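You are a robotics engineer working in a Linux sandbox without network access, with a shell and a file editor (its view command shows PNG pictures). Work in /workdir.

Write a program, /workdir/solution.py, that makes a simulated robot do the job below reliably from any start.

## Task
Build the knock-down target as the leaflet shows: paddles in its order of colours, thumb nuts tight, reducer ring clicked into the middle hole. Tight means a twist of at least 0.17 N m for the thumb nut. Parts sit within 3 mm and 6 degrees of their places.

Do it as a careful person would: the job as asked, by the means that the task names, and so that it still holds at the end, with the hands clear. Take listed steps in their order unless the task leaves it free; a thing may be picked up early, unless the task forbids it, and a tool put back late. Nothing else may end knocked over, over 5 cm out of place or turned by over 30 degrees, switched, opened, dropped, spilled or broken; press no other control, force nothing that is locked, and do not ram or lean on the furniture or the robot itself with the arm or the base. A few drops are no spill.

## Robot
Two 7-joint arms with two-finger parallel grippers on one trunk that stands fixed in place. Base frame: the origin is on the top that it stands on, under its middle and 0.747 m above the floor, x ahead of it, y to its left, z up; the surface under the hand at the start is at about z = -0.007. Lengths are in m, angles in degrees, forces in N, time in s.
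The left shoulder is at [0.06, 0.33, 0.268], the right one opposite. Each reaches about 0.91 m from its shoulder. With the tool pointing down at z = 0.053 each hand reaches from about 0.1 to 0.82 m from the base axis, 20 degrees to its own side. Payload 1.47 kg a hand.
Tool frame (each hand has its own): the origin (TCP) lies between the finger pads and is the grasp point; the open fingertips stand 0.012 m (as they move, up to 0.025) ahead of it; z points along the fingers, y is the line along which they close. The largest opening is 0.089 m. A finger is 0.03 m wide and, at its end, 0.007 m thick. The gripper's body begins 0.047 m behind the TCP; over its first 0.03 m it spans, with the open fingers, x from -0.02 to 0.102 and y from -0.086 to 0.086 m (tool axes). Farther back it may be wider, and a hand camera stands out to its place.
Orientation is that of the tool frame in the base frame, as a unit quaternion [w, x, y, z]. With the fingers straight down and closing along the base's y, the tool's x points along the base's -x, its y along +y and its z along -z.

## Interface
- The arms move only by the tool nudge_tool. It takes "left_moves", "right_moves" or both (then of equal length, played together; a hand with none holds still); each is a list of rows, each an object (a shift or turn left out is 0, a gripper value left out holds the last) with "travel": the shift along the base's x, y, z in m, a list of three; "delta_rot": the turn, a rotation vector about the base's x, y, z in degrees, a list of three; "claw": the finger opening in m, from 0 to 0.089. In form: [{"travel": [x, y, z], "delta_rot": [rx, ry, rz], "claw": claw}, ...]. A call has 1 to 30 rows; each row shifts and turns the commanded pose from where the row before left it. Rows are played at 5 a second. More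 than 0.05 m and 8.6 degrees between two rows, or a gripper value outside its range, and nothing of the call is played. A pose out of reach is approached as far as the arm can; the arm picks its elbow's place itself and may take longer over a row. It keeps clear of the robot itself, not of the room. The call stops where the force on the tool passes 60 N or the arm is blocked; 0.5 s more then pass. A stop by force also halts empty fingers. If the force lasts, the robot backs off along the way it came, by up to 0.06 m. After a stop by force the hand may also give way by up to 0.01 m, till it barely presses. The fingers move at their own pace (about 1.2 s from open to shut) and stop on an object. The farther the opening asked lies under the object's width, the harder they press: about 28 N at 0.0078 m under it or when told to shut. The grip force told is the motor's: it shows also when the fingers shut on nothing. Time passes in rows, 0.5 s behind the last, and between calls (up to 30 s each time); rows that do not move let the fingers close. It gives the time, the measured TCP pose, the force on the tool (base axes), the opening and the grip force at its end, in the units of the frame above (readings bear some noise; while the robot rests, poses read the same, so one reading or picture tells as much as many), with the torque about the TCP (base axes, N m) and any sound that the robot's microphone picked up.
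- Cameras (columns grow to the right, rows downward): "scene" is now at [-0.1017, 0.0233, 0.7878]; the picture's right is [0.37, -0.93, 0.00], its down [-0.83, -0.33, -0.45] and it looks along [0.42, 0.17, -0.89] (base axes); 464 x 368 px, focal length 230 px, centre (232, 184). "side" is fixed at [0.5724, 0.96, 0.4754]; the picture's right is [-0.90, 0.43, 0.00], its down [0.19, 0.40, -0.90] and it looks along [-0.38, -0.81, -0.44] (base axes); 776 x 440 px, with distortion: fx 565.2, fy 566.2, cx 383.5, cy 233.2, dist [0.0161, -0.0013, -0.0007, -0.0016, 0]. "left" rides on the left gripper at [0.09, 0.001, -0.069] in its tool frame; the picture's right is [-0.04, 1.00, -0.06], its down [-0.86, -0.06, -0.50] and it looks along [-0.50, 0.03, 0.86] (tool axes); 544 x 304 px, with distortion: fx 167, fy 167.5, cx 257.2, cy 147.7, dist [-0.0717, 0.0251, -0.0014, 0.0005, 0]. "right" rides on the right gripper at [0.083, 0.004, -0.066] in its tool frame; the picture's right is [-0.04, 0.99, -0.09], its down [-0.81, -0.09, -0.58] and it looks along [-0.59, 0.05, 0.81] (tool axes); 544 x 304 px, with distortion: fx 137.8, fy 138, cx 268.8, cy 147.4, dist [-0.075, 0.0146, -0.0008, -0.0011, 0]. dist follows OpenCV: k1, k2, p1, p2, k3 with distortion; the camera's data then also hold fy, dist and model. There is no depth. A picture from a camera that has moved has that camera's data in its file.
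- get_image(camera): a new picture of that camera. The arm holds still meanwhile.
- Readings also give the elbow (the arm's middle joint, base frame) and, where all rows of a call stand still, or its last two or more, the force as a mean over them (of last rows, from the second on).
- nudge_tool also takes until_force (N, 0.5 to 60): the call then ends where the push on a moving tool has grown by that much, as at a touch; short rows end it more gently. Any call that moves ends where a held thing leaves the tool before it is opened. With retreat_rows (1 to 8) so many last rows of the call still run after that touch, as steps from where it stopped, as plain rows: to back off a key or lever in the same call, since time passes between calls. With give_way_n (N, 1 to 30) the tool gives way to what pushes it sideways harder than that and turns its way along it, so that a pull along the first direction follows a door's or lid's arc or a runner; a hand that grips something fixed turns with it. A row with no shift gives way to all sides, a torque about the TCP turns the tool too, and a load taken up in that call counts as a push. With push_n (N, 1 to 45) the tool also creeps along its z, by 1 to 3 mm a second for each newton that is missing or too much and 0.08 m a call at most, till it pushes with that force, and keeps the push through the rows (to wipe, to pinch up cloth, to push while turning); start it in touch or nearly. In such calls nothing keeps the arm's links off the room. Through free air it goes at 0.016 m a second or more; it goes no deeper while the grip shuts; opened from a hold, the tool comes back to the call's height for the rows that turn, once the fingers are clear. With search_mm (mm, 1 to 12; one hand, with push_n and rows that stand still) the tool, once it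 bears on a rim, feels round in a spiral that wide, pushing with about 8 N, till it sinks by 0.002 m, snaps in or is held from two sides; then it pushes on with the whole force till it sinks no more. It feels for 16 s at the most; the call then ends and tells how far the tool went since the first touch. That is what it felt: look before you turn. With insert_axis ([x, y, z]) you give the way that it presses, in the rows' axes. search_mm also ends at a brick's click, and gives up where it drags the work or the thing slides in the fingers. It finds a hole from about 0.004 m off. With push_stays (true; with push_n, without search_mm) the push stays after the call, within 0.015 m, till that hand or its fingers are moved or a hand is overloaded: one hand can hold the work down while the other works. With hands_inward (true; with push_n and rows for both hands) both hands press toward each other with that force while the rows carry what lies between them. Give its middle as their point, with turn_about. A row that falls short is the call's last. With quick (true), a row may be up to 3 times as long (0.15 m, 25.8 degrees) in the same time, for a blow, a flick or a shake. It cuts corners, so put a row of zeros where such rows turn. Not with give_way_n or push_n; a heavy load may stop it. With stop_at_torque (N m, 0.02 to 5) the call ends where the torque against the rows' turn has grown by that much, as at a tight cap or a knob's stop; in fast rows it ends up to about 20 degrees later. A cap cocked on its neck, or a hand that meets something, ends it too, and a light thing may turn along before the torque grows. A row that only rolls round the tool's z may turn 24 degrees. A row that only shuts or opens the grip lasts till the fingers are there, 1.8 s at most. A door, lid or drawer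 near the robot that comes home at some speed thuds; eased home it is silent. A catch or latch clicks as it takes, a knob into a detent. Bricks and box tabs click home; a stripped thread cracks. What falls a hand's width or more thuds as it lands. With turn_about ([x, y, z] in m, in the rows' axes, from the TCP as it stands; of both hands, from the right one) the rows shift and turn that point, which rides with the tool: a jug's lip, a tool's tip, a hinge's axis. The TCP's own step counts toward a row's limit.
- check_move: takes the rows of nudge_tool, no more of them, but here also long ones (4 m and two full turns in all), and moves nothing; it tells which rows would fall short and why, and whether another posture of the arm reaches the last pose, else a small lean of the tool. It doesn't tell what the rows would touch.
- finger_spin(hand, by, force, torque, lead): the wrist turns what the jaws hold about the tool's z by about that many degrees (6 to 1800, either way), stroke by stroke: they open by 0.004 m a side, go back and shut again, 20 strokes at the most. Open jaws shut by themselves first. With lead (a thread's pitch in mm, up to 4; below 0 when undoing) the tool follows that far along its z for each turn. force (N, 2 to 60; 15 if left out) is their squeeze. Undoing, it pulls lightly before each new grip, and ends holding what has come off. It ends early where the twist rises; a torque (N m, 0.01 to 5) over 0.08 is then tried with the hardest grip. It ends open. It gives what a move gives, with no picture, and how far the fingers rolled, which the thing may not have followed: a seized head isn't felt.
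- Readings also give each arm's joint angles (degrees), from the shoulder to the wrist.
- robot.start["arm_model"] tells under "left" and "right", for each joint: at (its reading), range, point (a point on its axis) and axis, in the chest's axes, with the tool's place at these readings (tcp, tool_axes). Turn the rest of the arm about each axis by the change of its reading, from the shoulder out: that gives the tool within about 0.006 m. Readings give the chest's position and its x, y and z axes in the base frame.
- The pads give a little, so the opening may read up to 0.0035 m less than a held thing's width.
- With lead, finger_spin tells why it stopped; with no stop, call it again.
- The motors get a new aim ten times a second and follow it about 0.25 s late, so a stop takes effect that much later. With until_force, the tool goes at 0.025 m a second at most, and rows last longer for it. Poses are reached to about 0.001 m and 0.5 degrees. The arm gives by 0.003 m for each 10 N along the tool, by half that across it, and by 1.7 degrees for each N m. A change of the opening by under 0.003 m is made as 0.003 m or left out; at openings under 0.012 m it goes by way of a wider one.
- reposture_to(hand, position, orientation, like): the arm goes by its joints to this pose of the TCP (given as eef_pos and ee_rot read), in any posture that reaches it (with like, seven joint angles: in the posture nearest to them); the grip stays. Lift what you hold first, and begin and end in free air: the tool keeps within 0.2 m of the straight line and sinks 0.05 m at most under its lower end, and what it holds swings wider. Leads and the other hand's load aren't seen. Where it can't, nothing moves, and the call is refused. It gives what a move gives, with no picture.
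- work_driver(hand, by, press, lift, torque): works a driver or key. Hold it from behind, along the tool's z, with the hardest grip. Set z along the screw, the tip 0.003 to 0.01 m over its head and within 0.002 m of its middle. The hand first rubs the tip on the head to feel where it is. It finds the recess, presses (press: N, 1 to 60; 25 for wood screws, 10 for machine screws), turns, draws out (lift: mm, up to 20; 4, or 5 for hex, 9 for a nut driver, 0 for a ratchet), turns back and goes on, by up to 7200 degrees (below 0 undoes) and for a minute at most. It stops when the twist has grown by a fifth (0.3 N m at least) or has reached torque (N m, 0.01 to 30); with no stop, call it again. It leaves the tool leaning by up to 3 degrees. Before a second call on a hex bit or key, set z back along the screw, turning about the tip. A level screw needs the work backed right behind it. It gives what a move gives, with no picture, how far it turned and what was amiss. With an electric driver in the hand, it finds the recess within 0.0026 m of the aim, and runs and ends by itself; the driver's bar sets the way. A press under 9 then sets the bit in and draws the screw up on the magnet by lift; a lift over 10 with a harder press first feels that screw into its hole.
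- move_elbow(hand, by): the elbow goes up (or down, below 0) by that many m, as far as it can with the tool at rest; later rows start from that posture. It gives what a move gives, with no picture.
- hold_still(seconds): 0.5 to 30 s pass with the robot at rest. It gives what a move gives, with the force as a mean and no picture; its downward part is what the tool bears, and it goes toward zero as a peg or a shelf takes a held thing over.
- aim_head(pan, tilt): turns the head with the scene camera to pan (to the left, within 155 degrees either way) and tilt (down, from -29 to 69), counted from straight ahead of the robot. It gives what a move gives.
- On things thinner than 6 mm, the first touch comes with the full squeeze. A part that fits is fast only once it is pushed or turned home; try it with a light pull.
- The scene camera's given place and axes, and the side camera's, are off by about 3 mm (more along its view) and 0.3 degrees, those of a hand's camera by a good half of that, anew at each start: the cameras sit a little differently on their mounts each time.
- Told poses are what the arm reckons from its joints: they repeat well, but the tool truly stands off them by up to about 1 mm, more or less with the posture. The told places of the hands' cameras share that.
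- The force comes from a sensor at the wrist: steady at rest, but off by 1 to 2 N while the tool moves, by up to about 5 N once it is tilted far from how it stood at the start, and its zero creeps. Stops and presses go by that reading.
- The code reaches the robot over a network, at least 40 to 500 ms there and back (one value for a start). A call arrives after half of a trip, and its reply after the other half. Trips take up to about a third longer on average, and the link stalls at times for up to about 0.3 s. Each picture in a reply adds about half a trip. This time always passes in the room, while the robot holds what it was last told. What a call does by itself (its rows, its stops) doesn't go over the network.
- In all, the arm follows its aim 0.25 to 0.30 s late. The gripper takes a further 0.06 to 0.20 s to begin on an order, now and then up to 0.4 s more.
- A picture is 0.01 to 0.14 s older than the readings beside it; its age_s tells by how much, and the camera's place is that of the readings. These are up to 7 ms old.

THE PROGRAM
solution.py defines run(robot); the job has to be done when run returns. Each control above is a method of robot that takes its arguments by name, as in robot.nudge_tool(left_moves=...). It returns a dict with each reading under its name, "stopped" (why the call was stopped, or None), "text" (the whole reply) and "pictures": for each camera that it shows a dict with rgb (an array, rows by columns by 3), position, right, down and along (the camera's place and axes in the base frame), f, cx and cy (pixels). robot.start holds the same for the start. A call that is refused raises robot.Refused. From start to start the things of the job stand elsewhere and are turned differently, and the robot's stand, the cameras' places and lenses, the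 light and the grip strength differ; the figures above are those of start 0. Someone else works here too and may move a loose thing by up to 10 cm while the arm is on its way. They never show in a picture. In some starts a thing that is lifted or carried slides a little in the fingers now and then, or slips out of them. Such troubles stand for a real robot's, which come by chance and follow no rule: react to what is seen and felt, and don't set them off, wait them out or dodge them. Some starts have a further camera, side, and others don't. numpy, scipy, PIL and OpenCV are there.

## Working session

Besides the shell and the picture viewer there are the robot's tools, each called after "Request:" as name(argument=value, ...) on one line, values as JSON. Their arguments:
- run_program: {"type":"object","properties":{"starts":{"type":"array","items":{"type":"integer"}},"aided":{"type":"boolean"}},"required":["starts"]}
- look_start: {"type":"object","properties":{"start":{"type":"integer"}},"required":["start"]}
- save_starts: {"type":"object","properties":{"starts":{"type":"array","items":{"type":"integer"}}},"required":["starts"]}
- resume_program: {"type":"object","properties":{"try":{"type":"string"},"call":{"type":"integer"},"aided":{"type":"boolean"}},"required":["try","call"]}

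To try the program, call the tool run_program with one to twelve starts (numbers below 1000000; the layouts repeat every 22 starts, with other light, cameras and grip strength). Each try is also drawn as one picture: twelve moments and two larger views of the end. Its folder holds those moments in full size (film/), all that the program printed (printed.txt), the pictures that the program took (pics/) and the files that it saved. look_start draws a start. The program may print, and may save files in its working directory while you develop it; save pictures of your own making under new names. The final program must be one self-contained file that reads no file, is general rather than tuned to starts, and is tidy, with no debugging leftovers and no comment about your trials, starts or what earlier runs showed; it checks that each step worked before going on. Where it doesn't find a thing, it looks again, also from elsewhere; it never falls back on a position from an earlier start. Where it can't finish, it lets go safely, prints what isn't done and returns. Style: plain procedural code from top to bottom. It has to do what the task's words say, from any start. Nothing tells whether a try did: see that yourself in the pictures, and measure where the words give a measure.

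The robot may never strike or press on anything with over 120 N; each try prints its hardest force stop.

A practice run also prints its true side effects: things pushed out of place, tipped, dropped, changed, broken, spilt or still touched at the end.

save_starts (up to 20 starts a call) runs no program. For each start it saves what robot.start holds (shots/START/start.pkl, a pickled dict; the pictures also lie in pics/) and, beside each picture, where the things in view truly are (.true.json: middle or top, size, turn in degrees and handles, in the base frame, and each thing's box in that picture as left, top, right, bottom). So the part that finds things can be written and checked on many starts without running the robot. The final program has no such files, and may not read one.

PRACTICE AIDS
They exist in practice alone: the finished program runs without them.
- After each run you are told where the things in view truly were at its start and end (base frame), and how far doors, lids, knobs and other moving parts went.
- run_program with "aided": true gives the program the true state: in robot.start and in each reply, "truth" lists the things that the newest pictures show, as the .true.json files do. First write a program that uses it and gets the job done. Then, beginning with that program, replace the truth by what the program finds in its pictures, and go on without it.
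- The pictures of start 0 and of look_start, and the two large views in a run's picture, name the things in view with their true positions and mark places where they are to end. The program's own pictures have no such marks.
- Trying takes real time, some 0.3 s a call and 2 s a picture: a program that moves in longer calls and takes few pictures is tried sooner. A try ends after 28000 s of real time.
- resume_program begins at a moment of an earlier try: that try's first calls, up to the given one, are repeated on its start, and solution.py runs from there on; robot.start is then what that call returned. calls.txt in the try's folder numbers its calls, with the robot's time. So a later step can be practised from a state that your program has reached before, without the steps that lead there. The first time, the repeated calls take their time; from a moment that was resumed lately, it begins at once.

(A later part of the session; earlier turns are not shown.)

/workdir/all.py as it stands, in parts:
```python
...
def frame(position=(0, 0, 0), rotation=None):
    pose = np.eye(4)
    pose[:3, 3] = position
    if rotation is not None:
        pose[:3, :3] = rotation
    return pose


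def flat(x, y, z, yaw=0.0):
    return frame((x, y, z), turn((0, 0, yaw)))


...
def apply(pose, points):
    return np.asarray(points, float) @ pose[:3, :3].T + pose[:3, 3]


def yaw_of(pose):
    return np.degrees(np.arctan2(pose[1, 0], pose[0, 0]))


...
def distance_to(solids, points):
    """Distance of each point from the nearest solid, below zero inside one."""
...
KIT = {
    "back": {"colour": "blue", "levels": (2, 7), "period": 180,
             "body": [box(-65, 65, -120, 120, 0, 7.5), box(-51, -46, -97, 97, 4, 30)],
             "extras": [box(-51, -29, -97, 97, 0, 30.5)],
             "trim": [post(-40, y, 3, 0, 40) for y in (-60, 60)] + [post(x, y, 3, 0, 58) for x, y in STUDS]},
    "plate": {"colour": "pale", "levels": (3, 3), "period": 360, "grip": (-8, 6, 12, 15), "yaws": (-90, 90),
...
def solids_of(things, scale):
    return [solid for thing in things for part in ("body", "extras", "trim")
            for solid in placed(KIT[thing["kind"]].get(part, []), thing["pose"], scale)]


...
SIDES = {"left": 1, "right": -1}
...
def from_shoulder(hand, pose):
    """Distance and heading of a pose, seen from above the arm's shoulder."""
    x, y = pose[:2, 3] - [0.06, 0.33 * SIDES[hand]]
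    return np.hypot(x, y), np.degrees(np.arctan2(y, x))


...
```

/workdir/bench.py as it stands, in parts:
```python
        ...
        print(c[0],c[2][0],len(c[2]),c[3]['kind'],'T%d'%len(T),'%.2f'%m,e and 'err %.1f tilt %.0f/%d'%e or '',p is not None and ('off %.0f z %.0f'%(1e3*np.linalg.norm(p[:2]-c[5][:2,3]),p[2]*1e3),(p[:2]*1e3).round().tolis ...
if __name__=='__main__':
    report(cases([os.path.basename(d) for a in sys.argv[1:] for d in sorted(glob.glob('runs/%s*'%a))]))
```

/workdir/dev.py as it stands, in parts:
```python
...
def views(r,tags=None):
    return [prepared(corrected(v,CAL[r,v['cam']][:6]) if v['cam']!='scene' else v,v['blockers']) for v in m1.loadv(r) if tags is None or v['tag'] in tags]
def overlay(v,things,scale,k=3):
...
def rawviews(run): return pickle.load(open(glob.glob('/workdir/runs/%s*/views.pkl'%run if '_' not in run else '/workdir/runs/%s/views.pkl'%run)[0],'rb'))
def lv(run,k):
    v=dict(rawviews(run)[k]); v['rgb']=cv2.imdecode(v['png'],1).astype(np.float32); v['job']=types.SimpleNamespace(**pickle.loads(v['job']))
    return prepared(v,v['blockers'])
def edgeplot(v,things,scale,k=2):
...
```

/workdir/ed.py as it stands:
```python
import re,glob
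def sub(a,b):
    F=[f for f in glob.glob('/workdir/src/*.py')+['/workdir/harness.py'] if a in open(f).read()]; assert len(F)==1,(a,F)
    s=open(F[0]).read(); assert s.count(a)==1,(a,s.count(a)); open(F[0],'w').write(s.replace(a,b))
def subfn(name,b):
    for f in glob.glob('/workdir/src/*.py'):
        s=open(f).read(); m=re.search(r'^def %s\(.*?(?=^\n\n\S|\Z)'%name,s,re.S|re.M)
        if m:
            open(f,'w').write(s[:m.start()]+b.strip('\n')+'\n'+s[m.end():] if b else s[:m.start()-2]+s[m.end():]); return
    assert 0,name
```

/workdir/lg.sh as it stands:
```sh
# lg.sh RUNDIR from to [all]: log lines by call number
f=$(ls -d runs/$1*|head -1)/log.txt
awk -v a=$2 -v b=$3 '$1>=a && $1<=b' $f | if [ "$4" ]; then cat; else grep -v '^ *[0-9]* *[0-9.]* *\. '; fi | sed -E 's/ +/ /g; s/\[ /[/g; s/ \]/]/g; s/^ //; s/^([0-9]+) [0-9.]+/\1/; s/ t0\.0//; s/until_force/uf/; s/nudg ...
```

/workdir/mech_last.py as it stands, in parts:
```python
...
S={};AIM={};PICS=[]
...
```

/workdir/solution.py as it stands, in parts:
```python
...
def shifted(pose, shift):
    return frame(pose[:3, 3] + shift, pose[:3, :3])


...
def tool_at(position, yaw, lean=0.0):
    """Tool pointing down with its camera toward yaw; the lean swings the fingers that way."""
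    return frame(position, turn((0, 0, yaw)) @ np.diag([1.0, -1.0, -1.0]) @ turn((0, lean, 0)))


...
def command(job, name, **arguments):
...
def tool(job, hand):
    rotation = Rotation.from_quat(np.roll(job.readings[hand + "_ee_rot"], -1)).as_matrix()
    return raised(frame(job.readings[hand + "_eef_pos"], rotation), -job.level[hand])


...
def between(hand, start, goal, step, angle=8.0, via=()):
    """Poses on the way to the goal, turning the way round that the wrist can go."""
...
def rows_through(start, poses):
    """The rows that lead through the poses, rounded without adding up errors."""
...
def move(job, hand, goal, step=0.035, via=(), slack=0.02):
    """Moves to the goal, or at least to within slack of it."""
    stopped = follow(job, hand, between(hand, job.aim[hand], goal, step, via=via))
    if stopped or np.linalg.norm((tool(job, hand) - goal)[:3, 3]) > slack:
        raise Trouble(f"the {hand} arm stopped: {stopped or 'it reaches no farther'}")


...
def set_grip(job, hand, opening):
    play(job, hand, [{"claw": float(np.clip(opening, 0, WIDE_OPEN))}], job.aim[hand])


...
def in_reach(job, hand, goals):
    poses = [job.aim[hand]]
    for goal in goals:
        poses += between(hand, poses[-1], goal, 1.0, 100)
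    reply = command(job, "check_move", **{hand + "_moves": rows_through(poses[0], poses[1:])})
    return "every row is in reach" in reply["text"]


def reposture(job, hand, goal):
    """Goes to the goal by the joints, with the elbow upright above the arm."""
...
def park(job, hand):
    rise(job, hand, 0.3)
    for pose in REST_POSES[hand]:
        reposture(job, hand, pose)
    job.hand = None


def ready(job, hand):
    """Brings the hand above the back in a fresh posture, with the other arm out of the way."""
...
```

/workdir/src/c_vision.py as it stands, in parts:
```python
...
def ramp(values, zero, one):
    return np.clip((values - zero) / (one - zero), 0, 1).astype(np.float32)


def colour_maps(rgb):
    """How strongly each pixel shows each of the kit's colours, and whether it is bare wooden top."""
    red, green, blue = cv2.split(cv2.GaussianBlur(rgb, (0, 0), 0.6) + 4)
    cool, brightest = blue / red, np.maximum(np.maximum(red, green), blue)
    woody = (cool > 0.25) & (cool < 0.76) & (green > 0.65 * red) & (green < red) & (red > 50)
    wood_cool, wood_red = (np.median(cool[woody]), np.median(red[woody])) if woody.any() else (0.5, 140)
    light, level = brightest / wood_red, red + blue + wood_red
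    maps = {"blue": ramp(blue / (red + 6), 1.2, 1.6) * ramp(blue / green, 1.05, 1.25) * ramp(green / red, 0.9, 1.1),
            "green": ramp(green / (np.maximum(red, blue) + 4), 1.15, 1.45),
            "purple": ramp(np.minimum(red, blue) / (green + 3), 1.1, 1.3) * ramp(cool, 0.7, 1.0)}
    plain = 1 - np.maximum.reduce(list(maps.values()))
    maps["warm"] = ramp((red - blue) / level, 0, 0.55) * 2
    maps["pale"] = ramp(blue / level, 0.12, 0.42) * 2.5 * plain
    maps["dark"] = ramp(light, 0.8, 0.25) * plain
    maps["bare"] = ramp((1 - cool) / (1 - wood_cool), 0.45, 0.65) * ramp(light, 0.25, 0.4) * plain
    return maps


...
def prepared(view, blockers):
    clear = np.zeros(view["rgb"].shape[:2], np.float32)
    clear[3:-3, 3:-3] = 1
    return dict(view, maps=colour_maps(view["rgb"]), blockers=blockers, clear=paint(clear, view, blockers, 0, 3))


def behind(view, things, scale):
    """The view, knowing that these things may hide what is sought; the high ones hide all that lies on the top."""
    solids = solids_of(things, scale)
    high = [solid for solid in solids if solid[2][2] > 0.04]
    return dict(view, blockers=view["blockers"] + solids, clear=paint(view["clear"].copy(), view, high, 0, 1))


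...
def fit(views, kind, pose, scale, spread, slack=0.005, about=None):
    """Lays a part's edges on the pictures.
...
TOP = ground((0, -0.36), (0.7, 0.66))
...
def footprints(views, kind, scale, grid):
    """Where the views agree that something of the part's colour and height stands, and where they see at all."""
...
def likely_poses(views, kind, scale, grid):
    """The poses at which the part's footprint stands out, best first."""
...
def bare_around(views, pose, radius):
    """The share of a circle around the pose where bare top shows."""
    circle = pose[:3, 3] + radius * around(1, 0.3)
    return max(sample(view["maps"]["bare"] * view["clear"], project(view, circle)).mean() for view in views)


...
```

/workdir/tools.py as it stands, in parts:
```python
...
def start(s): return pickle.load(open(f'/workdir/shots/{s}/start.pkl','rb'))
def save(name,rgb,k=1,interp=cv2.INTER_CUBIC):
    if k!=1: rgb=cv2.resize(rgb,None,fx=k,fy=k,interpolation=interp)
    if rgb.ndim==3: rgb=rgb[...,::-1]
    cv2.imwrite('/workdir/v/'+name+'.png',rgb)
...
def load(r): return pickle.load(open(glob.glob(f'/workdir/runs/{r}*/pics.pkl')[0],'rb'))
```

```bash
cd /workdir && W=150 sh lg.sh 024_start56 560 1500 | grep -E 'do_step|= plan|lay_out|way_round' | tail -14; W=170 sh lg.sh 024_start56 1641 1660 all | grep -v fit | tail -14;  W=120 sh lg.sh 024_start56 1978 1986 all | grep -v fit; grep -h 'push_n' runs/024_start*/log.txt | sed -E 's/ +/ /g; s/ M \[[^]]*\]//' | cut -c1-150
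```

```text
945 = plan right grasp [88.8 137.6 44.4] y165.0 release [328.7 123.5 52.] y137.1 t0.0 w15 checks 3
957 = way_round [array([191., 80.]), array([330., 85.])]
974 = plan right grasp [328.8 123.6 67.] y107.1 release [328.8 123.6 67.] y107.1 t0.0 w15 checks 4
984 > do_step plate (0, 0, 44)
993 = plan left grasp [323.2 463. 31.1] y5.8 release [267.5 223.9 72.8] y-87.9 t0.0 w11 checks 3
1004 = way_round []
1014 > do_step nut (53, 108, 47)
1020 = plan left grasp [377.4 309.5 29.2] y-75.0 release [320.8 328. 73.7] y-72.8 t0.0 w23 checks 3
1032 = way_round [array([363., 329.])]
1050 = plan left grasp [320.2 328.5 78.5] y-72.5 release [320.2 328.5 78.5] y-72.5 t0.0 w23 checks 4
1122 > do_step nut (-53, 108, 47)
1388 = plan None checks 255
1472 = plan right grasp [365.8 232. 30.6] y0.0 t15.0 release [217.2 319.2 75.1] y62.4 t15.0 w23 checks 77
1487 = way_round [array([363., 326.])]
1644 = look #97
1645 . l 4 [219.1 323.8 168.3] y-57.6 t0.3 F [-0.1, 0.5, 0.1] M [-0.07, -0.03, -0.02] g 0.0704 0.0 E-1/40 
1646 . l 1 [219.1 323.9 168.3] y-57.5 t0.1 F [-0.1, 0.4, 0.0] M [-0.06, -0.03, -0.02] g 0.0331 0.1 E-1/40 
1647 . l 23 uf: 6 [220.2 323.6 79.2] y-57.4 t0.4 F [-0.2, 0.5, 0.1] M [-0.06, -0.03, -0.02] g 0.0331 0.1 E24/17 
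1651 . l 8 [220. 323.7 79.9] y117.8 t0.1 F [-0.2, 0.7, 0.3] M [-0.1, -0.05, -0.01] g 0.0331 0.1 E23/15 
1652 . l 1 [220.2 323.6 79.4] y117.6 t0.2 F [-0.1, 0.6, 0.1] M [-0.09, -0.04, -0.01] g 0.0331 0.1 E23/15 
1653 . l 1 [220.2 323.6 79.4] y117.6 t0.2 F [-0.2, 0.5, 0.2] M [-0.07, -0.04, -0.01] g 0.0331 0.1 E23/15 
1654 . l 1 [220.4 324.3 78.9] y117.6 t0.2 F [-0.3, 0.6, 0.1] M [-0.09, -0.06, -0.01] g 0.0331 0.0 E23/15 
1655 . l 1 [219.1 323.6 79.] y117.6 t0.6 F [-6.1, -0.2, 1.7] M [-0.04, -0.02, -0.02] g 0.0237 16.6 E24/16 
1656 . l 12 ST0.08 [218.9 323.8 78.] y-137.3 t0.6 F [-0.7, -0.1, 3.9] M [-0.13, -0.02, -0.03] g 0.0237 15.9 E23/15 
1657 . l 1 [219. 323.8 77.9] y-137.3 t0.6 F [-0.2, 0.4, 0.1] M [-0.07, -0.04, -0.01] g 0.0329 0.1 E23/15 
1658 . l 12 [219.4 324.1 77.3] y118.1 t0.6 F [-0.2, 0.6, 0.2] M [-0.09, -0.03, -0.01] g 0.0329 0.1 E23/15 
1659 . l 1 [221. 323.8 78.1] y118.0 t0.6 F [-0.4, 0.5, 0.1] M [-0.07, -0.07, -0.01] g 0.0329 0.0 E24/15 
1660 . l 1 [220.7 323.7 78.1] y118.0 t0.2 F [-0.2, 0.6, 0.1] M [-0.08, -0.04, 0.0] g 0.0329 0.1 E23/15 
1978 . l 20 uf: 5 [300.9 224.8 81.9] y-13.0 t0.2 F [-0.5, 0.5, 1.3] M [-0.06, -0.07, 0.0] g 0.0161 0.0 E-7/55 @10 TOUCH
1978 = touch 1.4
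1979 . l 8 push_n: 28 [301.7 224.2 81.6] y-12.7 t0.3 F [-10.2, 4.8, 28.9] M [0.11, 0.12, 0.0] g 0.0168 2.2 E-7/55 
1980 . l 2 [300.5 225.4 130.6] y-12.7 t0.4 F [-0.5, 0.6, 0.8] M [-0.09, -0.11, -0.02] g 0.0161 0.1 E-9/53 
1981 . l 1 [300.7 225.4 130.5] y-12.7 t0.4 F [-0.6, 0.5, 0.7] M [-0.08, -0.12, -0.02] g 0.0161 0.1 E-9/53 
1982 . l 9 uf: 6 [300.9 225. 88.9] y-12.7 t0.4 F [-0.5, 0.4, 0.8] M [-0.06, -0.1, -0.01] g 0.0161 0.1 E-7/54 
1983 . l 19 uf: 5 [301.5 225.1 81.9] y-12.7 t0.2 F [-0.4, 0.3, 1.7] M [-0.07, -0.12, -0.01] g 0.0161 0.0 E-7/55 @9 TOUCH
1983 = touch 1.4
1984 . l 8 push_n: 40 [302.4 224.3 80.2] y-12.7 t0.3 F [-14.4, 5.2, 39.4] M [0.13, 0.19, 0.0] g 0.0163 3.8 E-7/55 heard:
1985 . l 2 [300. 225.8 120.5] y-12.3 t0.3 F [-0.6, 0.4, 0.7] M [-0.05, -0.11, -0.02] g 0.0147 0.1 E-8/53 @2 the held thi
1985 !!! touch the left arm stopped: @2 the held thing left the tool; the commanded pose is now the measured one
1985 > back_off
1986 . l 1 [300.3 225.8 120.7] y-12.3 t0.3 F [-0.5, 0.5, 0.7] M [-0.07, -0.1, -0.01] g 0.0207 0.2 E-8/53 
 525 787.2 . nudge r 8 {'push_n': 8} [348.8 103. 86.4] y133.9 t20.7 F [-2.0, -3.8, 7.9] g 0.0152 21.6 E1/51 TRUE [353. 98.] y-55.0 t0 z[0.035, 0.07]
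 526 794.1 . nudge r 8 {'push_n': 8, 'search_mm': 4} [347.4 100.1 51.9] y133.6 t19.2 F [0.4, -0.2, 0.4] g 0.0152 22.1 E1/51 TRUE [353. 97.] y-56.0 t2 
 586 889.7 . nudge l 8 {'push_n': 8} [356.7 306.6 78.5] y-76.0 t0.1 F [-4.0, 0.1, 9.0] g 0.0226 24.5 E-4/56 TRUE [357. 306.] y81.0 t0 z[0.042, 0.057]
1498 2401.1 . nudge r 8 {'push_n': 8} [329.5 201.1 76.6] y163.8 t0.5 F [0.7, -2.9, 7.3] g 0.0326 24.2 E-1/48 
1499 2410.1 . nudge r 8 {'push_n': 8, 'search_mm': 4} [328. 196.9 73. ] y163.8 t1.5 F [1.6, 0.7, 1.4] g 0.0326 24.0 E-1/48 the right tool went since t
1523 2449.5 . nudge l 8 {'push_n': 15} [329.9 196. 82.1] y-16.7 t0.3 F [-4.0, 1.1, 15.2] g 0.0163 0.2 E-8/55 
1528 2460.0 . nudge l 8 {'push_n': 28} [328.1 197.7 81.6] y-16.6 t0.3 F [-11.4, 4.2, 27.5] g 0.0163 1.9 E-8/55 heard: snap
 885 709.6 . nudge l 8 {'push_n': 8} [223.7 318.7 85.6] y122.2 t15.2 F [-4.7, 0.5, 9.5] g 0.0152 20.4 E18/48 TRUE [220. 324.] y-99.0 t0 z[0.033, 0.067
 886 716.3 . nudge l 8 {'push_n': 8, 'search_mm': 4} [221.9 320.4 52. ] y122.5 t12.0 F [-1.5, -0.4, 0.1] g 0.0152 20.8 E16/49 TRUE [220. 324.] y-99.0 
1039 922.3 . nudge l 8 {'push_n': 8} [321.9 328.2 84.5] y-72.8 t0.2 F [-4.1, -0.1, 8.3] g 0.0223 27.2 E-1/56 TRUE [322. 327.] y-137.0 t0 z[0.046, 0.06
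1040 927.9 . nudge l 8 {'push_n': 8, 'search_mm': 4} [319.1 330.2 78.3] y-72.8 t0.5 F [0.5, 0.2, 0.3] g 0.0221 26.8 E-1/56 TRUE [319. 328.] y-138.0 t0
1494 1150.1 . nudge r 8 {'push_n': 8} [218.5 320.8 85.6] y62.2 t15.2 F [-1.0, -2.9, 7.5] g 0.0232 24.5 E-0/46 TRUE [221. 326.] y-60.0 t0 z[0.046, 0.06
1495 1155.1 . nudge r 8 {'push_n': 8, 'search_mm': 4} [216. 318.9 78.8] y62.2 t15.6 F [0.5, 0.5, 0.7] g 0.0228 24.4 E-0/46 TRUE [219. 324.] y-59.0 t0 
1855 1576.9 . nudge l 8 {'push_n': 8} [328.8 123.6 77. ] y62.2 t0.4 F [-4.8, 4.2, 6.6] g 0.0228 26.4 E7/56 TRUE [329. 124.] y-178.0 t0 z[0.04, 0.055]
1952 1738.4 . nudge l 8 {'push_n': 8} [302.1 224.2 76.4] y17.2 t0.5 F [-0.1, 0.4, 4.8] g 0.0308 24.5 E-9/54 
1953 1748.3 . nudge l 8 {'push_n': 8, 'search_mm': 4} [296.4 223.3 70.4] y17.2 t0.7 F [-0.8, 0.8, 2.0] g 0.0308 24.9 E-8/55 the left tool went since t
1974 1772.1 . nudge l 8 {'push_n': 15} [302.6 224.6 81.7] y-12.5 t0.2 F [-5.2, 4.3, 17.3] g 0.0163 1.4 E-7/55 
1979 1781.2 . nudge l 8 {'push_n': 28} [301.7 224.2 81.6] y-12.7 t0.3 F [-10.2, 4.8, 28.9] g 0.0168 2.2 E-7/55 
1984 1790.6 . nudge l 8 {'push_n': 40} [302.4 224.3 80.2] y-12.7 t0.3 F [-14.4, 5.2, 39.4] g 0.0163 3.8 E-7/55 heard: snap
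 471 836.4 . nudge r 8 {'push_n': 8} [241.6 272.5 90.6] y-57.1 t0.1 F [-1.4, -3.6, 7.1] g 0.0151 21.2 E2/46 TRUE [242. 273.] y97.0 t0 z[0.045, 0.081]
 472 845.5 . nudge r 8 {'push_n': 8, 'search_mm': 4} [240.7 271.1 54.1] y-57.2 t2.9 F [0.0, -0.1, 0.8] g 0.0151 20.8 E3/46 TRUE [241. 272.] y97.0 t2 z
 550 949.5 . nudge r 8 {'push_n': 8} [355.8 64.3 89.4] y122.5 t19.8 F [-2.1, -2.6, 8.5] g 0.0157 23.0 E2/52 TRUE [360. 58.] y-87.0 t0 z[0.045, 0.081]
 551 957.3 . nudge r 8 {'push_n': 8, 'search_mm': 4} [354.7 62.1 52.9] y122.8 t18.8 F [-0.2, -0.9, 0.6] g 0.0157 23.3 E2/52 TRUE [360. 57.] y-85.0 t2 
 612 1057.9 . nudge l 8 {'push_n': 8} [351.4 275.7 89.1] y-72.2 t0.4 F [-1.9, -0.8, 6.6] g 0.0235 27.6 E-4/56 TRUE [352. 275.] y131.0 t1 z[0.059, 0.07
 613 1063.6 . nudge l 8 {'push_n': 8, 'search_mm': 4} [348.1 277.9 81.5] y-72.5 t0.6 F [0.4, 0.1, 0.4] g 0.0235 27.2 E-4/56 TRUE [348. 278.] y131.0 t0
 813 1407.8 . nudge r 8 {'push_n': 8} [243.1 272.2 88.6] y2.5 t0.3 F [-0.6, -3.4, 7.4] g 0.0235 27.5 E3/46 TRUE [244. 272.] y70.0 t0 z[0.059, 0.075]
 814 1412.7 . nudge r 8 {'push_n': 8, 'search_mm': 4} [240.1 271.5 81.2] y2.5 t0.3 F [1.6, 0.2, 0.1] g 0.0235 28.0 E3/46 TRUE [241. 271.] y70.0 t0 z[0
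 923 1603.2 . nudge r 8 {'push_n': 8} [251.3 50.8 80.8] y77.1 t0.3 F [-1.2, -7.1, 7.8] g 0.0235 27.2 E-0/55 TRUE [241. 272.] y141.0 t0 z[0.047, 0.063]
1135 1981.4 . nudge l 8 {'push_n': 15} [330.2 164. 85.8] y-12.5 t0.2 F [-5.5, 2.6, 15.8] g 0.0165 0.1 E-9/55 
1140 1992.6 . nudge l 8 {'push_n': 28} [331.1 163.8 84.3] y-12.4 t0.3 F [-11.7, 4.3, 30.0] g 0.0176 5.6 E-8/55 heard: snap
 421 638.8 . nudge r 8 {'push_n': 8} [396.5 -28.5 87.7] y126.6 t0.5 F [-3.0, -2.6, 9.1] g 0.0145 19.9 E-1/55 TRUE [396. -29.] y149.0 t1 z[0.033, 0.068
 422 646.6 . nudge r 8 {'push_n': 8, 'search_mm': 4} [394.1 -29.1 52.7] y126.3 t3.4 F [0.2, 0.3, 0.8] g 0.0145 19.6 E-1/54 TRUE [396. -29.] y149.0 t2 
 482 728.3 . nudge l 8 {'push_n': 8} [426.1 179.1 85.3] y-97.9 t0.3 F [-3.1, 1.9, 7.1] g 0.0224 27.4 E-0/56 TRUE [426. 179.] y150.0 t0 z[0.046, 0.062]
 483 736.3 . nudge l 8 {'push_n': 8, 'search_mm': 4} [425.5 178.8 79. ] y-97.4 t0.7 F [0.1, 1.0, -0.1] g 0.0224 27.7 E-0/56 TRUE [426. 179.] y150.0 t0
 598 908.4 . nudge l 8 {'push_n': 8} [324.5 192.9 86.4] y-82.9 t0.2 F [-1.9, 1.6, 7.7] g 0.0224 27.4 E2/56 TRUE [325. 191.] y165.0 t0 z[0.047, 0.062]
 599 914.0 . nudge l 8 {'push_n': 8, 'search_mm': 4} [322.7 195.9 79.8] y-83.1 t1.1 F [1.6, -0.5, 0.2] g 0.0224 27.5 E2/56 TRUE [323. 194.] y165.0 t0 
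 708 1083.8 . nudge l 8 {'push_n': 8} [292.7 -14.7 79.2] y21.7 t0.3 F [-3.8, 2.7, 7.9] g 0.0224 27.1 E0/55 TRUE [458. 46.] y169.0 t0 z[-0.01, 0.006]
 816 1249.9 . nudge l 8 {'push_n': 8} [396.6 -31. 85.8] y51.7 t0.3 F [-0.9, 0.3, 5.6] g 0.0241 25.4 E0/53 TRUE [398. -30.] y-169.0 t0 z[0.047, 0.062]
 817 1255.0 . nudge l 8 {'push_n': 8, 'search_mm': 4} [395.5 -28.8 78.8] y51.7 t0.7 F [1.1, -0.9, 0.9] g 0.0238 23.7 E0/53 TRUE [396. -29.] y-161.0 t0
 922 1421.5 . nudge l 8 {'push_n': 8} [387. 77.7 73. ] y6.9 t0.3 F [-2.7, 1.5, 8.0] g 0.0317 25.7 E0/55 
 943 1446.0 . nudge l 8 {'push_n': 15} [387.8 76.6 83.2] y-23.1 t0.3 F [-3.2, 2.3, 15.2] g 0.0155 0.2 E0/56 
 948 1455.3 . nudge l 8 {'push_n': 28} [387.7 77.3 82.9] y-23.1 t0.1 F [-8.7, 6.6, 29.4] g 0.0165 1.9 E0/56 
 953 1464.7 . nudge l 8 {'push_n': 40} [386.9 76.5 81.7] y-23.1 t0.2 F [-13.4, 7.4, 38.1] g 0.0119 3.0 E0/56 heard: snap
 198 354.8 . nudge r 8 {'push_n': 8} [328.5 165.5 50.8] y0.1 t0.5 F [-1.3, -3.2, 7.8] g 0.0124 24.1 E-1/49 TRUE [337. 166.] y-90.0 t1 z[0.016, 0.029]
 199 360.9 . nudge r 8 {'push_n': 8, 'search_mm': 4} [327.2 163. 50.7] y0.5 t1.3 F [-0.2, -0.8, 1.5] g 0.0124 24.3 E-1/49 TRUE [336. 164.] y-90.0 t2 z
 391 684.2 . nudge r 8 {'push_n': 8} [282.9 51.7 92.5] y60.4 t0.5 F [-1.8, -3.5, 7.8] g 0.0164 22.1 E-0/55 TRUE [283. 52.] y163.0 t1 z[0.042, 0.079]
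 392 691.7 . nudge r 8 {'push_n': 8, 'search_mm': 4} [281.7 49.7 54.8] y60.4 t4.4 F [-0.5, -0.8, 1.3] g 0.016 21.9 E-0/55 TRUE [283. 52.] y165.0 t0 z[
 498 859.4 . nudge l 8 {'push_n': 8} [394.1 275.6 90.2] y-89.4 t0.2 F [-1.9, -1.1, 9.3] g 0.0252 22.2 E2/57 TRUE [394. 275.] y-164.0 t1 z[0.056, 0.073
 499 864.8 . nudge l 8 {'push_n': 8, 'search_mm': 4} [390.2 279. 85. ] y-89.4 t0.3 F [0.7, -0.4, 0.9] g 0.0248 26.5 E2/57 TRUE [390. 278.] y-162.0 t0 
 660 1145.4 . nudge r 8 {'push_n': 8} [281.3 275.3 91.4] y-44.3 t0.4 F [-0.2, -1.0, 8.3] g 0.024 27.6 E2/45 TRUE [282. 275.] y-157.0 t0 z[0.056, 0.073
 661 1148.2 . nudge r 8 {'push_n': 8, 'search_mm': 4} [279.1 275.4 86.2] y-44.3 t0.4 F [0.2, 0.6, 2.5] g 0.024 27.9 E2/45 TRUE [280. 276.] y-157.0 t0 
1131 1976.0 . nudge l 8 {'push_n': 15} [368.4 161.8 87. ] y-14.0 t0.0 F [-4.2, 2.3, 16.3] g 0.0164 0.0 E-0/57 
1136 1986.4 . nudge l 8 {'push_n': 28} [367.9 161.5 85.4] y-14.0 t0.3 F [-9.8, 4.6, 28.7] g 0.0168 2.3 E-0/56 heard: snap
 144 275.4 . nudge r 8 {'push_n': 8} [347.3 246.4 46.3] y1.6 t0.3 F [-3.0, -4.9, 7.4] g 0.0117 20.9 E-1/43 TRUE [356. 247.] y-88.0 t0 z[0.016, 0.026]
 173 328.0 . nudge r 8 {'push_n': 8} [349.2 208.3 56.1] y1.4 t0.4 F [-1.0, -3.4, 6.5] g 0.0117 21.0 E-0/46 TRUE [358. 209.] y-89.0 t1 z[0.025, 0.035]
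 174 332.4 . nudge r 8 {'push_n': 8, 'search_mm': 4} [347.6 207.1 46.5] y0.6 t0.6 F [-0.2, -0.5, 1.1] g 0.0117 20.7 E-0/46 TRUE [357. 208.] y-89.0 t0 
 204 380.2 . nudge r 8 {'push_n': 8} [350. 169.7 46.4] y1.4 t0.1 F [-1.8, -5.4, 8.1] g 0.0117 20.4 E0/48 TRUE [357. 170.] y-88.0 t0 z[0.016, 0.026]
 320 577.9 . nudge l 8 {'push_n': 8} [408.1 275.6 86.2] y-133.3 t0.1 F [-1.7, 1.1, 7.9] g 0.0143 22.4 E3/56 TRUE [407. 275.] y158.0 t1 z[0.039, 0.074]
 321 583.6 . nudge l 8 {'push_n': 8, 'search_mm': 4} [407.6 275.3 51.4] y-133.5 t1.0 F [0.1, -0.5, 0.6] g 0.0143 22.4 E1/56 TRUE [407. 274.] y158.0 t0
 558 981.5 . nudge l 8 {'push_n': 8} [408.1 274.3 78.5] y-73.7 t0.3 F [-4.2, -0.3, 8.2] g 0.024 24.0 E1/56 TRUE [407. 274.] y102.0 t0 z[0.046, 0.061]
 997 1781.0 . nudge l 8 {'push_n': 15} [387.9 170.4 82.1] y-14.4 t0.2 F [-2.7, 1.1, 14.7] g 0.0165 0.2 E-0/56 
1002 1791.8 . nudge l 8 {'push_n': 28} [388.1 170.3 80.5] y-14.9 t0.1 F [-8.9, 2.9, 28.9] g 0.0167 1.8 E-0/56 heard: snap
 362 582.1 . nudge r 8 {'push_n': 8} [313.5 185.4 46.5] y-176.1 t0.1 F [-2.0, -5.4, 9.0] g 0.0116 22.5 E-4/48 TRUE [322. 186.] y-86.0 t0 z[0.017, 0.02
 481 756.0 . nudge l 8 {'push_n': 8} [367.8 295.3 87.9] y-131.1 t0.6 F [-2.2, 0.2, 5.9] g 0.0156 23.1 E0/56 TRUE [368. 295.] y-170.0 t0 z[0.04, 0.076]
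 482 758.2 . nudge l 8 {'push_n': 8} [367.7 295.4 87.9] y-131.2 t0.5 F [-3.1, -1.9, 8.1] g 0.0156 23.3 E0/56 TRUE [368. 295.] y-170.0 t0 z[0.04, 0.076
 483 763.7 . nudge l 8 {'push_n': 8, 'search_mm': 4} [364.9 294.7 52.7] y-131.1 t3.0 F [0.4, 0.3, 0.2] g 0.0156 23.3 E-0/57 TRUE [366. 295.] y-170.0 t
 545 847.7 . nudge r 8 {'push_n': 8} [278.1 76.8 88.4] y64.0 t0.3 F [-1.9, -4.4, 8.9] g 0.0148 23.2 E-0/55 TRUE [278. 77.] y180.0 t0 z[0.04, 0.076]
 546 849.9 . nudge r 8 {'push_n': 8} [278.2 76.8 88.4] y64.0 t0.3 F [-1.4, -3.4, 6.8] g 0.0148 23.1 E-0/55 TRUE [278. 77.] y179.0 t0 z[0.04, 0.076]
 547 855.6 . nudge r 8 {'push_n': 8, 'search_mm': 4} [277.8 75.5 53. ] y64.1 t1.7 F [0.2, -0.5, -0.2] g 0.0148 23.6 E-1/54 TRUE [278. 76.] y179.0 t0 z
 611 897.5 . nudge r 8 {'push_n': 8} [376.6 88.9 59.3] y138.7 t19.9 F [0.5, -0.2, -0.4] g 0.0156 25.2 E1/51 TRUE [382. 84.] y-47.0 t0 z[0.013, 0.048]
```

```bash
cd /workdir && cat > t10.py <<'E'
from dev import *
import json
for s in range(22):
    T={}
    for f in glob.glob('shots/%d/pics/*.true.json'%s)+glob.glob('shots/%d/*.true.json'%s):
        d=json.load(open(f)); d=d if isinstance(d,list) else d.get('things',d)
        for t in d: T[t['name']]=t
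    b=T['target back']; P=flat(*b['centre'][:2],0,b['yaw']+90); sc=b['size'][0]/.24
    q=apply(P,np.array([(-53,108,0),(53,108,0)])*sc/1000); p=T.get('face plate')
    print(s,'sc %.2f'%sc,(q[0,:2]*1e3).round(),'L %.0f R %.0f'%tuple(1e3*from_shoulder(h,frame(q[0]))[0] for h in SIDES),'plate',p and (p['centre'][:2],p['yaw']),[ (k,t['centre'][:2]) for k,t in T.items() if not any(w in k for w in KIT)])
E
python3 t10.py; python3 -c "
import pickle;d=pickle.load(open('/workdir/shots/0/start.pkl','rb'));m=d['arm_model']['left'];print(m)"
```

```text
0 sc 0.97 [255. 308.] L 196 R 667 plate ([0.313, 0.426], 3.0) []
1 sc 1.05 [235. 320.] L 176 R 673 plate ([0.27, 0.428], -2.0) []
2 sc 1.06 [266. 281.] L 212 R 644 plate ([0.264, 0.413], 14.0) []
3 sc 0.98 [220. 235.] L 186 R 588 plate ([0.314, 0.338], -4.0) []
4 sc 0.99 [312. 266.] L 260 R 647 plate ([0.312, 0.39], -10.0) []
5 sc 0.98 [220. 331.] L 160 R 680 plate ([0.323, 0.451], 9.0) []
6 sc 0.93 [283. 291.] L 227 R 660 plate ([0.35, 0.434], -5.0) []
7 sc 0.93 [249. 323.] L 189 R 679 plate ([0.262, 0.469], 8.0) []
8 sc 1.04 [289. 280.] L 234 R 652 plate ([0.342, 0.399], 16.0) []
9 sc 1.02 [256. 285.] L 201 R 645 plate ([0.309, 0.431], -7.0) []
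10 sc 1.00 [355. 205.] L 320 R 611 plate ([0.434, 0.348], -17.0) []
11 sc 1.08 [261. 300.] L 203 R 661 plate ([0.331, 0.456], 5.0) []
12 sc 0.95 [220. 324.] L 160 R 674 plate ([0.322, 0.471], 6.0) []
13 sc 1.02 [240. 272.] L 189 R 629 plate ([0.328, 0.406], -5.0) []
14 sc 0.98 [322. 193.] L 296 R 586 plate ([0.451, 0.325], -9.0) []
15 sc 1.05 [282. 278.] L 228 R 647 plate ([0.353, 0.402], -3.0) []
16 sc 0.96 [304. 271.] L 251 R 648 plate ([0.365, 0.371], 6.0) []
17 sc 0.98 [263. 287.] L 207 R 650 plate ([0.232, 0.456], 1.0) []
18 sc 0.96 [288. 318.] L 228 R 687 plate ([0.291, 0.422], 19.0) []
19 sc 1.07 [260. 282.] L 205 R 644 plate ([0.367, 0.407], 1.0) []
20 sc 1.05 [259. 308.] L 201 R 669 plate ([0.292, 0.45], 0.0) []
21 sc 1.07 [284. 298.] L 226 R 666 plate ([0.392, 0.409], -2.0) []
{'at': [-61.87, -24.58, 23.18, 120.01, 9.48, 82.9, 138.21], 'range': [[-175.0, 175.0], [-116.0, 118.0], [-175.0, 175.0], [-3.0, 181.0], [-175.0, 175.0], [-95.0, 178.0], [-175.0, 175.0]], 'point': [[0.06, 0.33, 0.0], [0.06, 0.33, 0.0], [0.0025, 0.2225, 0.2665], [0.0414, 0.2515, 0.2866], [0.3105, 0.4747, 0.32], [0.3105, 0.4747, 0.32], [0.3671, 0.5253, 0.223]], 'axis': [[0.0, 0.0, -1.0], [-0.8819, 0.4715, 0.0], [0.1961, 0.3669, -0.9094], [-0.6419, 0.7491, 0.1638], [-0.74, -0.6612, 0.1237], [-0.6663, 0.7457, 0.0002], [0.0002, -0.0001, 1.0]], 'slides': [False, False, False, False, False, False, False], 'tcp': [0.3671, 0.5253, 0.0732], 'tool_axes': [[-1.0, 0.0003, 0.0002], [0.0003, 1.0, 0.0001], [-0.0002, 0.0001, -1.0]]}
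```

```bash
cd /workdir && cat src/*.py > solution.py && cat >> solution.py <<'E'

def run(robot):
    job = types.SimpleNamespace(robot=robot, readings=dict(robot.start), sounds="", level=dict.fromkeys(SIDES, 0.0),
                                aim={}, mount={}, hand=None, held=None, back=flat(.28,.22,0), scale=1.0)
    for hand in SIDES:
        job.aim[hand] = tool(job, hand)
        move(job, hand, shifted(job.aim[hand], (-0.05, 0, 0.36 - job.aim[hand][2, 3])), slack=np.inf)
    for hand in SIDES:
        park(job, hand)
    ready(job, "right"); set_grip(job, "right", 0.034)
    for heading, r, z, g in [(135,.4,.5,.034),(135,.4,.5,.07),(135,.58,.4,.034),(100,.55,.45,.034),(165,.55,.42,.034),(165,.4,.5,.034)]:
        h=np.radians(heading)
        reposture(job,"left",tool_at((.06+r*np.cos(h),.33+r*np.sin(h),z),heading)); set_grip(job,"right",g)
        print(heading,r,z,g,job.readings["left_joint angles"])
        for x,y in [(.21,.331),(.22,.331),(.235,.32)]:
            out=[]
            for zz in (.072,.17):
                out.append(''.join('#' if in_reach(job,"right",[tool_at((x,y,zz),76+roll)]) else '.' for roll in range(-150,151,30)))
            print('  ',x,*out)
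        p=[job.aim['right']]+between('right',job.aim['right'],tool_at((.19,.331,.072),0),1,100)
        print(command(job,"check_move",right_moves=rows_through(p[0],p[1:]))["text"][:140])
E
```

```text
(no output)
```

Request:
run_program(starts=[5], aided=true)

```text
start 5: the program ran to its end; ended at 145 s after 424 calls; force stops 0; side effects: none; picture: runs/025_start5/film.png
truly, at the start (base frame, m): target back middle [0.296, 0.241, 0.024], turned -76.0 degrees; buffer strip middle [0.478, 0.175, 0.001], turned -78.0 degrees; yellow paddle middle [0.245, -0.061, 0.0], turned -83.0 degrees; orange paddle middle [0.257, -0.16, 0.0], turned 144.0 degrees; red paddle middle [0.136, 0.083, 0.0], turned -47.0 degrees; orange paddle middle [0.396, 0.065, 0.0], turned 114.0 degrees; yellow paddle middle [0.28, 0.044, 0.0], turned -94.0 degrees; keeper bar middle [0.533, -0.044, 0.001], turned -72.0 degrees; spacer middle [0.146, 0.165, 0.013], turned -156.0 degrees; spacer middle [0.174, 0.291, 0.013], turned -152.0 degrees; spacer middle [0.145, 0.253, 0.013], turned -171.0 degrees; spacer middle [0.167, 0.142, 0.013], turned -135.0 degrees; face plate middle [0.323, 0.451, 0.006], turned 9.0 degrees; thumb nut middle [0.406, 0.324, 0.003], turned 170.0 degrees; thumb nut middle [0.414, -0.094, 0.003], turned 175.0 degrees; thumb nut middle [0.41, 0.207, 0.003], turned -157.0 degrees
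truly, at the end (base frame, m): target back middle [0.296, 0.241, 0.024], turned -76.0 degrees; buffer strip middle [0.478, 0.175, 0.001], turned -78.0 degrees; yellow paddle middle [0.245, -0.061, 0.0], turned -83.0 degrees; orange paddle middle [0.257, -0.16, 0.0], turned 144.0 degrees; red paddle middle [0.136, 0.083, 0.0], turned -47.0 degrees; orange paddle middle [0.396, 0.065, 0.0], turned 114.0 degrees; yellow paddle middle [0.28, 0.044, 0.0], turned -94.0 degrees; keeper bar middle [0.533, -0.044, 0.001], turned -72.0 degrees; spacer middle [0.146, 0.165, 0.013], turned -156.0 degrees; spacer middle [0.174, 0.291, 0.013], turned -152.0 degrees; spacer middle [0.145, 0.253, 0.013], turned -171.0 degrees; spacer middle [0.167, 0.142, 0.013], turned -135.0 degrees; face plate middle [0.323, 0.451, 0.006], turned 9.0 degrees; thumb nut middle [0.406, 0.324, 0.003], turned 170.0 degrees; thumb nut middle [0.414, -0.094, 0.003], turned 175.0 degrees; thumb nut middle [0.41, 0.207, 0.003], turned -157.0 degrees
135 0.4 0.5 0.034 [-129.8, -5.8, -4.7, 77.3, -0.5, 108.3, 0.6]
   0.21 ........... ...........
   0.22 ########..# ...........
   0.235 ########.## #######...#
right hand would fall short: row 1 (row 1: the arm would meet the other arm; short by 0.043 m and 16.0 degrees; no clear posture reaches the
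135 0.4 0.5 0.07 [-129.8, -5.8, -4.7, 77.3, -0.5, 108.3, 0.6]
   0.21 ........... ...........
   0.22 ########..# ...........
   0.235 ########.## #######...#
right hand would fall short: row 1 (row 1: the arm would meet the other arm; short by 0.043 m and 16.0 degrees; no clear posture reaches the
135 0.58 0.4 0.034 [-132.9, 27.9, -3.7, 50.6, 1.7, 101.4, -0.6]
   0.21 ########... #..##.#....
   0.22 ########..# #######....
   0.235 ########.## #######...#
right hand would fall short: row 1 (row 1: the arm would meet the other arm; short by 0.006 m and 2.0 degrees; no clear posture reaches the 
100 0.55 0.45 0.034 [-102.4, 26.4, 4.5, 43.8, -2.1, 109.7, 0.9]
   0.21 ........... ...........
   0.22 ........... ...........
   0.235 ####..##.#. ...........
right hand would fall short: row 1 (row 1: the arm would meet the other arm; short by 0.075 m and 28.0 degrees; no clear posture reaches the
165 0.55 0.42 0.034 [-140.2, 24.5, -39.2, 57.3, 15.5, 102.8, -8.3]
   0.21 ########... #######....
   0.22 ########..# #######...#
   0.235 ########.## #######...#
every row is in reach
165 0.4 0.5 0.034 [-122.2, -7.1, -37.5, 76.8, -4.6, 108.9, 4.1]
   0.21 ........... ...........
   0.22 ####..##..# ...........
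   0.235 ########.## #######...#
right hand would fall short: row 1 (row 1: the arm would meet the other arm; short by 0.056 m and 21.0 degrees; no clear posture reaches the
```

```bash
cd /workdir; W=170 sh lg.sh 024_start61 60 330 | grep -E 'plate' | head -14; cat > t10.py <<'E'
from dev import *
V=[lv('024_start61',k) for k in range(12,17)]; J=V[0]['job']
c,s=footprints(V,'plate',J.scale,TOP); print([(round(a,2),(p[:2,3]*1e3).round(),yaw_of(p)) for a,p in likely_poses(V,'plate',J.scale,TOP)[:4]])
t=dict(kind='plate',pose=flat(.232,.456,0,91))
m=np.repeat(np.clip(c*s*120,0,255)[::-1,::-1,None],3,-1).astype(np.uint8)
save('a',np.vstack([np.hstack([edgeplot(v,[t],J.scale,1) for v in V[:2]]),np.hstack([edgeplot(V[2],[t],J.scale,1),cv2.resize(m,(544,304))])]))
E
python3 t10.py
```

```text
88 = find_parts plate []
111 = find_parts plate []
134 = find_parts plate []
157 = find_parts plate []
180 = find_parts plate []
203 = find_parts plate []
226 = find_parts plate []
249 = fit plate sup 0.93 d [-0.4 -0.4 0.] r[0. 0. -1.5] at [231.6 455.6 0.] y90.5 TRUE [232. 456.] y1.0 t0 z[-0.003, 0.019]
249 = find_parts plate [0.49 ]
[(np.float32(0.48), array([232., 456.]), np.float64(92.0)), (np.float32(0.47), array([510., -70.]), np.float64(168.0)), (np.float32(0.44), array([ 500., -114.]), np.float64(168.0)), (np.float32(0.41), array([628., 354.]), np.float64(96.00000000000001))]
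```

View /workdir/v/a.png

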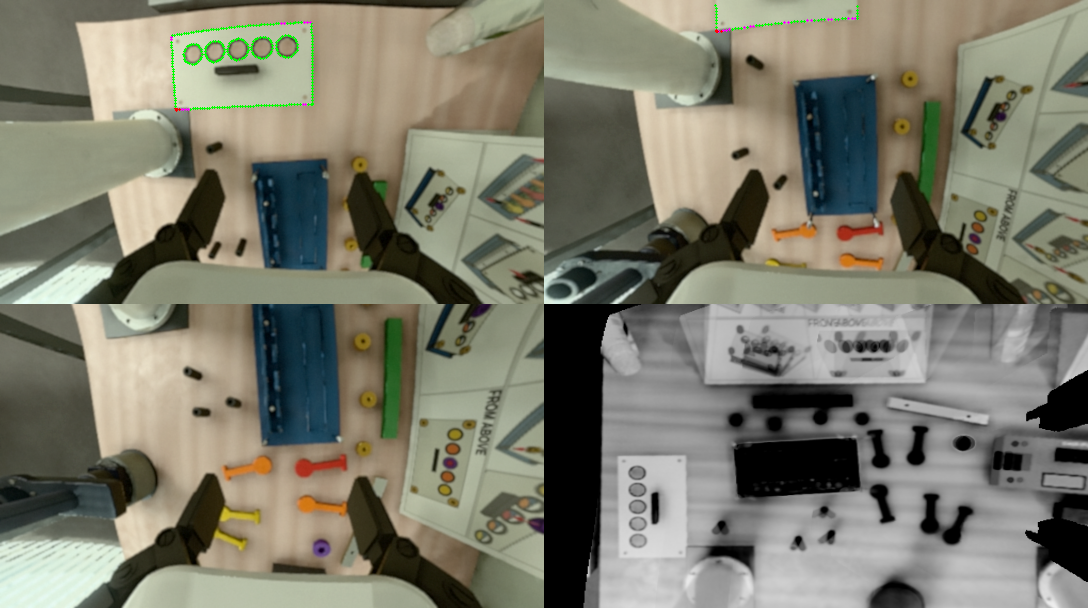

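```bash
cd /workdir && cat > bench2.py <<'E'
# survey benchmark: true vs false candidates (score, support) per kind
from dev import *
import dev,os,sys
def surveys():
    f='/workdir/surveys.pkl'; S=pickle.load(open(f,'rb')) if os.path.exists(f) else {}
    for d in sorted(glob.glob('runs/*/views.pkl')):
        run=d.split('/')[1]; st=int(run.split('start')[1])
        if run<'019' or st in S: continue
        R=rawviews(run); k=next((i for i in range(len(R)) if pickle.loads(R[i]['job'])['loose']),0)
        if k<5: continue
        J=pickle.loads(R[k]['job'])
        S[st]=dict(run=run,V=[{a:b for a,b in R[i].items() if a!='job'} for i in range(k-5,k)],scale=J['scale'],back=J['back'],loose=J['loose'])
    pickle.dump(S,open(f,'wb')); return S
def load(s): return [dev.prepared(dict(v,rgb=cv2.imdecode(v['png'],1).astype(np.float32)),v['blockers']) for v in s['V']]
def rate(s,V,kind):
    T=[np.array(t['centre'][:2]) for v in V for t in v['truth'] or [] if kind in t['name'].split()]+[t['pose'][:2,3] for t in s['loose'] if t['kind']==kind and t['merit']>.6]
    others=[dict(kind='back',pose=s['back'])]+[t for t in s['loose'] if list(KIT).index(t['kind'])<list(KIT).index(kind)]
    W=[behind(v,others,s['scale']) for v in V]; good,bad=[],[]
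    for score,pose in likely_poses(W,kind,s['scale'],TOP)[:16]:
        if distance_to(solids_of(others,s['scale']),pose[:3,3]+[0,0,.007])<.005: continue
        r=np.array([np.linalg.norm(v['eye']-pose[:3,3]) for v in W]); near=[v for v,a in zip(W,r) if a<1.5*r.min()]
        t=fit(near,kind,pose,s['scale'],(.01,.01,0,0,0,5 if KIT[kind]['period'] else 0))
        ok=any(np.linalg.norm(t['pose'][:2,3]-p)<.006 for p in T)
        if kind=='spacer' and bare_around(near,pose,.02)<=.35:
            if ok: print('   bare!',s['run'])
            continue
        (good if ok else bad).append((score,t['support']))
        if ok: others.append(t)
    return good,bad
NEED=dict(plate=1,strip=1,bar=1,paddle=5,ring=1,nut=4,spacer=4)
if __name__=='__main__':
    for st,s in sorted(surveys().items()):
        V=load(s); out=[]
        for kind in sys.argv[1:]:
            g,b=rate(s,V,kind); m=lambda x:x[0]*x[1]**.5; f=lambda x:'%2.0f/%2.0f'%(99*x[0],99*x[1])
            out.append(f(min(g,key=m,default=(0,0)))+('!' if len(g)<NEED[kind] else ' ')+f(max(b,key=m,default=(0,0))))
        print('%2d'%st,' | '.join(out))
E
time python3 bench2.py plate bar > /tmp/b0.txt; python3 - <<'E'
from ed import *
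sub('''    wood_cool, wood_red = (np.median(cool[woody]), np.median(red[woody])) if woody.any() else (0.5, 140)
''','''    wood_red, wood_green, wood_blue = np.median(rgb[woody], 0) + 4 if woody.any() else (140, 110, 70)
    wood_cool, wood_pale = wood_blue / wood_red, (wood_green + wood_blue) / wood_red
''')
sub('''    maps["pale"] = ramp(blue / level, 0.12, 0.42) * 2.5 * plain
''','''    maps["pale"] = ramp((green + blue - wood_pale * red) / (2 - wood_pale) / level, -0.1, 0.4) * 2 * plain
''')
E
python3 bench2.py plate bar > /tmp/b1.txt; paste /tmp/b0.txt /tmp/b1.txt
```

```text
 0 76/97 40/31 | 89/97 53/54	 0 90/97 53/31 | 91/97 56/48
 1 81/92 42/26 | 93/96 54/41	 1 88/92 43/26 | 94/96 58/42
 2 60/93 37/24 | 86/97 54/40	 2 78/93 40/30 | 89/97 53/40
 3 80/99 42/33 | 91/95 54/42	 3 86/99 42/48 | 93/95 58/36
 4 81/98 40/29 | 86/96 52/37	 4 89/98 43/ 6 | 88/96 53/33
 5 81/96 47/15 | 88/95 57/42	 5 88/96 41/23 | 89/95 55/46
 6 84/96 46/29 | 92/97 61/57	 6 88/96 47/29 | 92/97 59/57
 7 75/97 55/19 | 92/97 54/48	 7 87/97 47/27 | 93/97 61/49
 8 69/98 51/31 | 85/96 54/34	 8 84/98 49/30 | 87/96 57/35
 9 72/97 43/28 | 93/95 56/39	 9 86/97 45/28 | 94/95 60/39
10 76/96 42/27 | 88/98 56/43	10 91/96 48/27 | 89/98 52/45
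11 72/97 40/13 | 86/95 61/43	11 89/97 44/15 | 88/95 63/36
23 79/98 41/23 | 91/96 63/44	23 86/98 40/17 | 92/96 54/44
27 81/98 40/24 | 86/96 55/36	27 90/98 50/31 | 89/96 58/46
28 63/96 40/32 | 88/94 53/50	28 89/96 44/32 | 92/94 61/43
30 75/98 44/46 | 88/95 53/38	30 87/98 40/25 | 88/95 57/34
32 76/95 46/28 | 88/96 56/38	32 89/95 45/28 | 89/96 54/34
35 68/98 43/23 | 86/95 62/46	35 86/98 45/23 | 90/95 61/46
44 81/98 44/36 | 90/96 64/41	44 89/98 51/36 | 90/96 60/41
49 75/97 42/27 | 87/98 57/47	49 89/97 46/28 | 89/98 59/50
56 82/97 58/23 | 93/96 66/44	56 90/97 62/17 | 94/96 63/46
57 77/98 47/26 | 88/97 52/43	57 89/98 46/26 | 91/97 56/43
58 75/98 48/35 | 90/97 58/40	58 89/98 41/34 | 92/97 55/40
59 76/97 43/23 | 90/95 51/38	59 87/97 41/23 | 93/95 54/37
60 79/98 41/35 | 95/97 54/38	60 90/98 45/13 | 95/97 53/37
61 48/92 39/43 | 82/98 56/46	61 80/92 54/17 | 93/98 70/46
real	2m37.898s
user	2m34.638s
sys	0m2.813s
```

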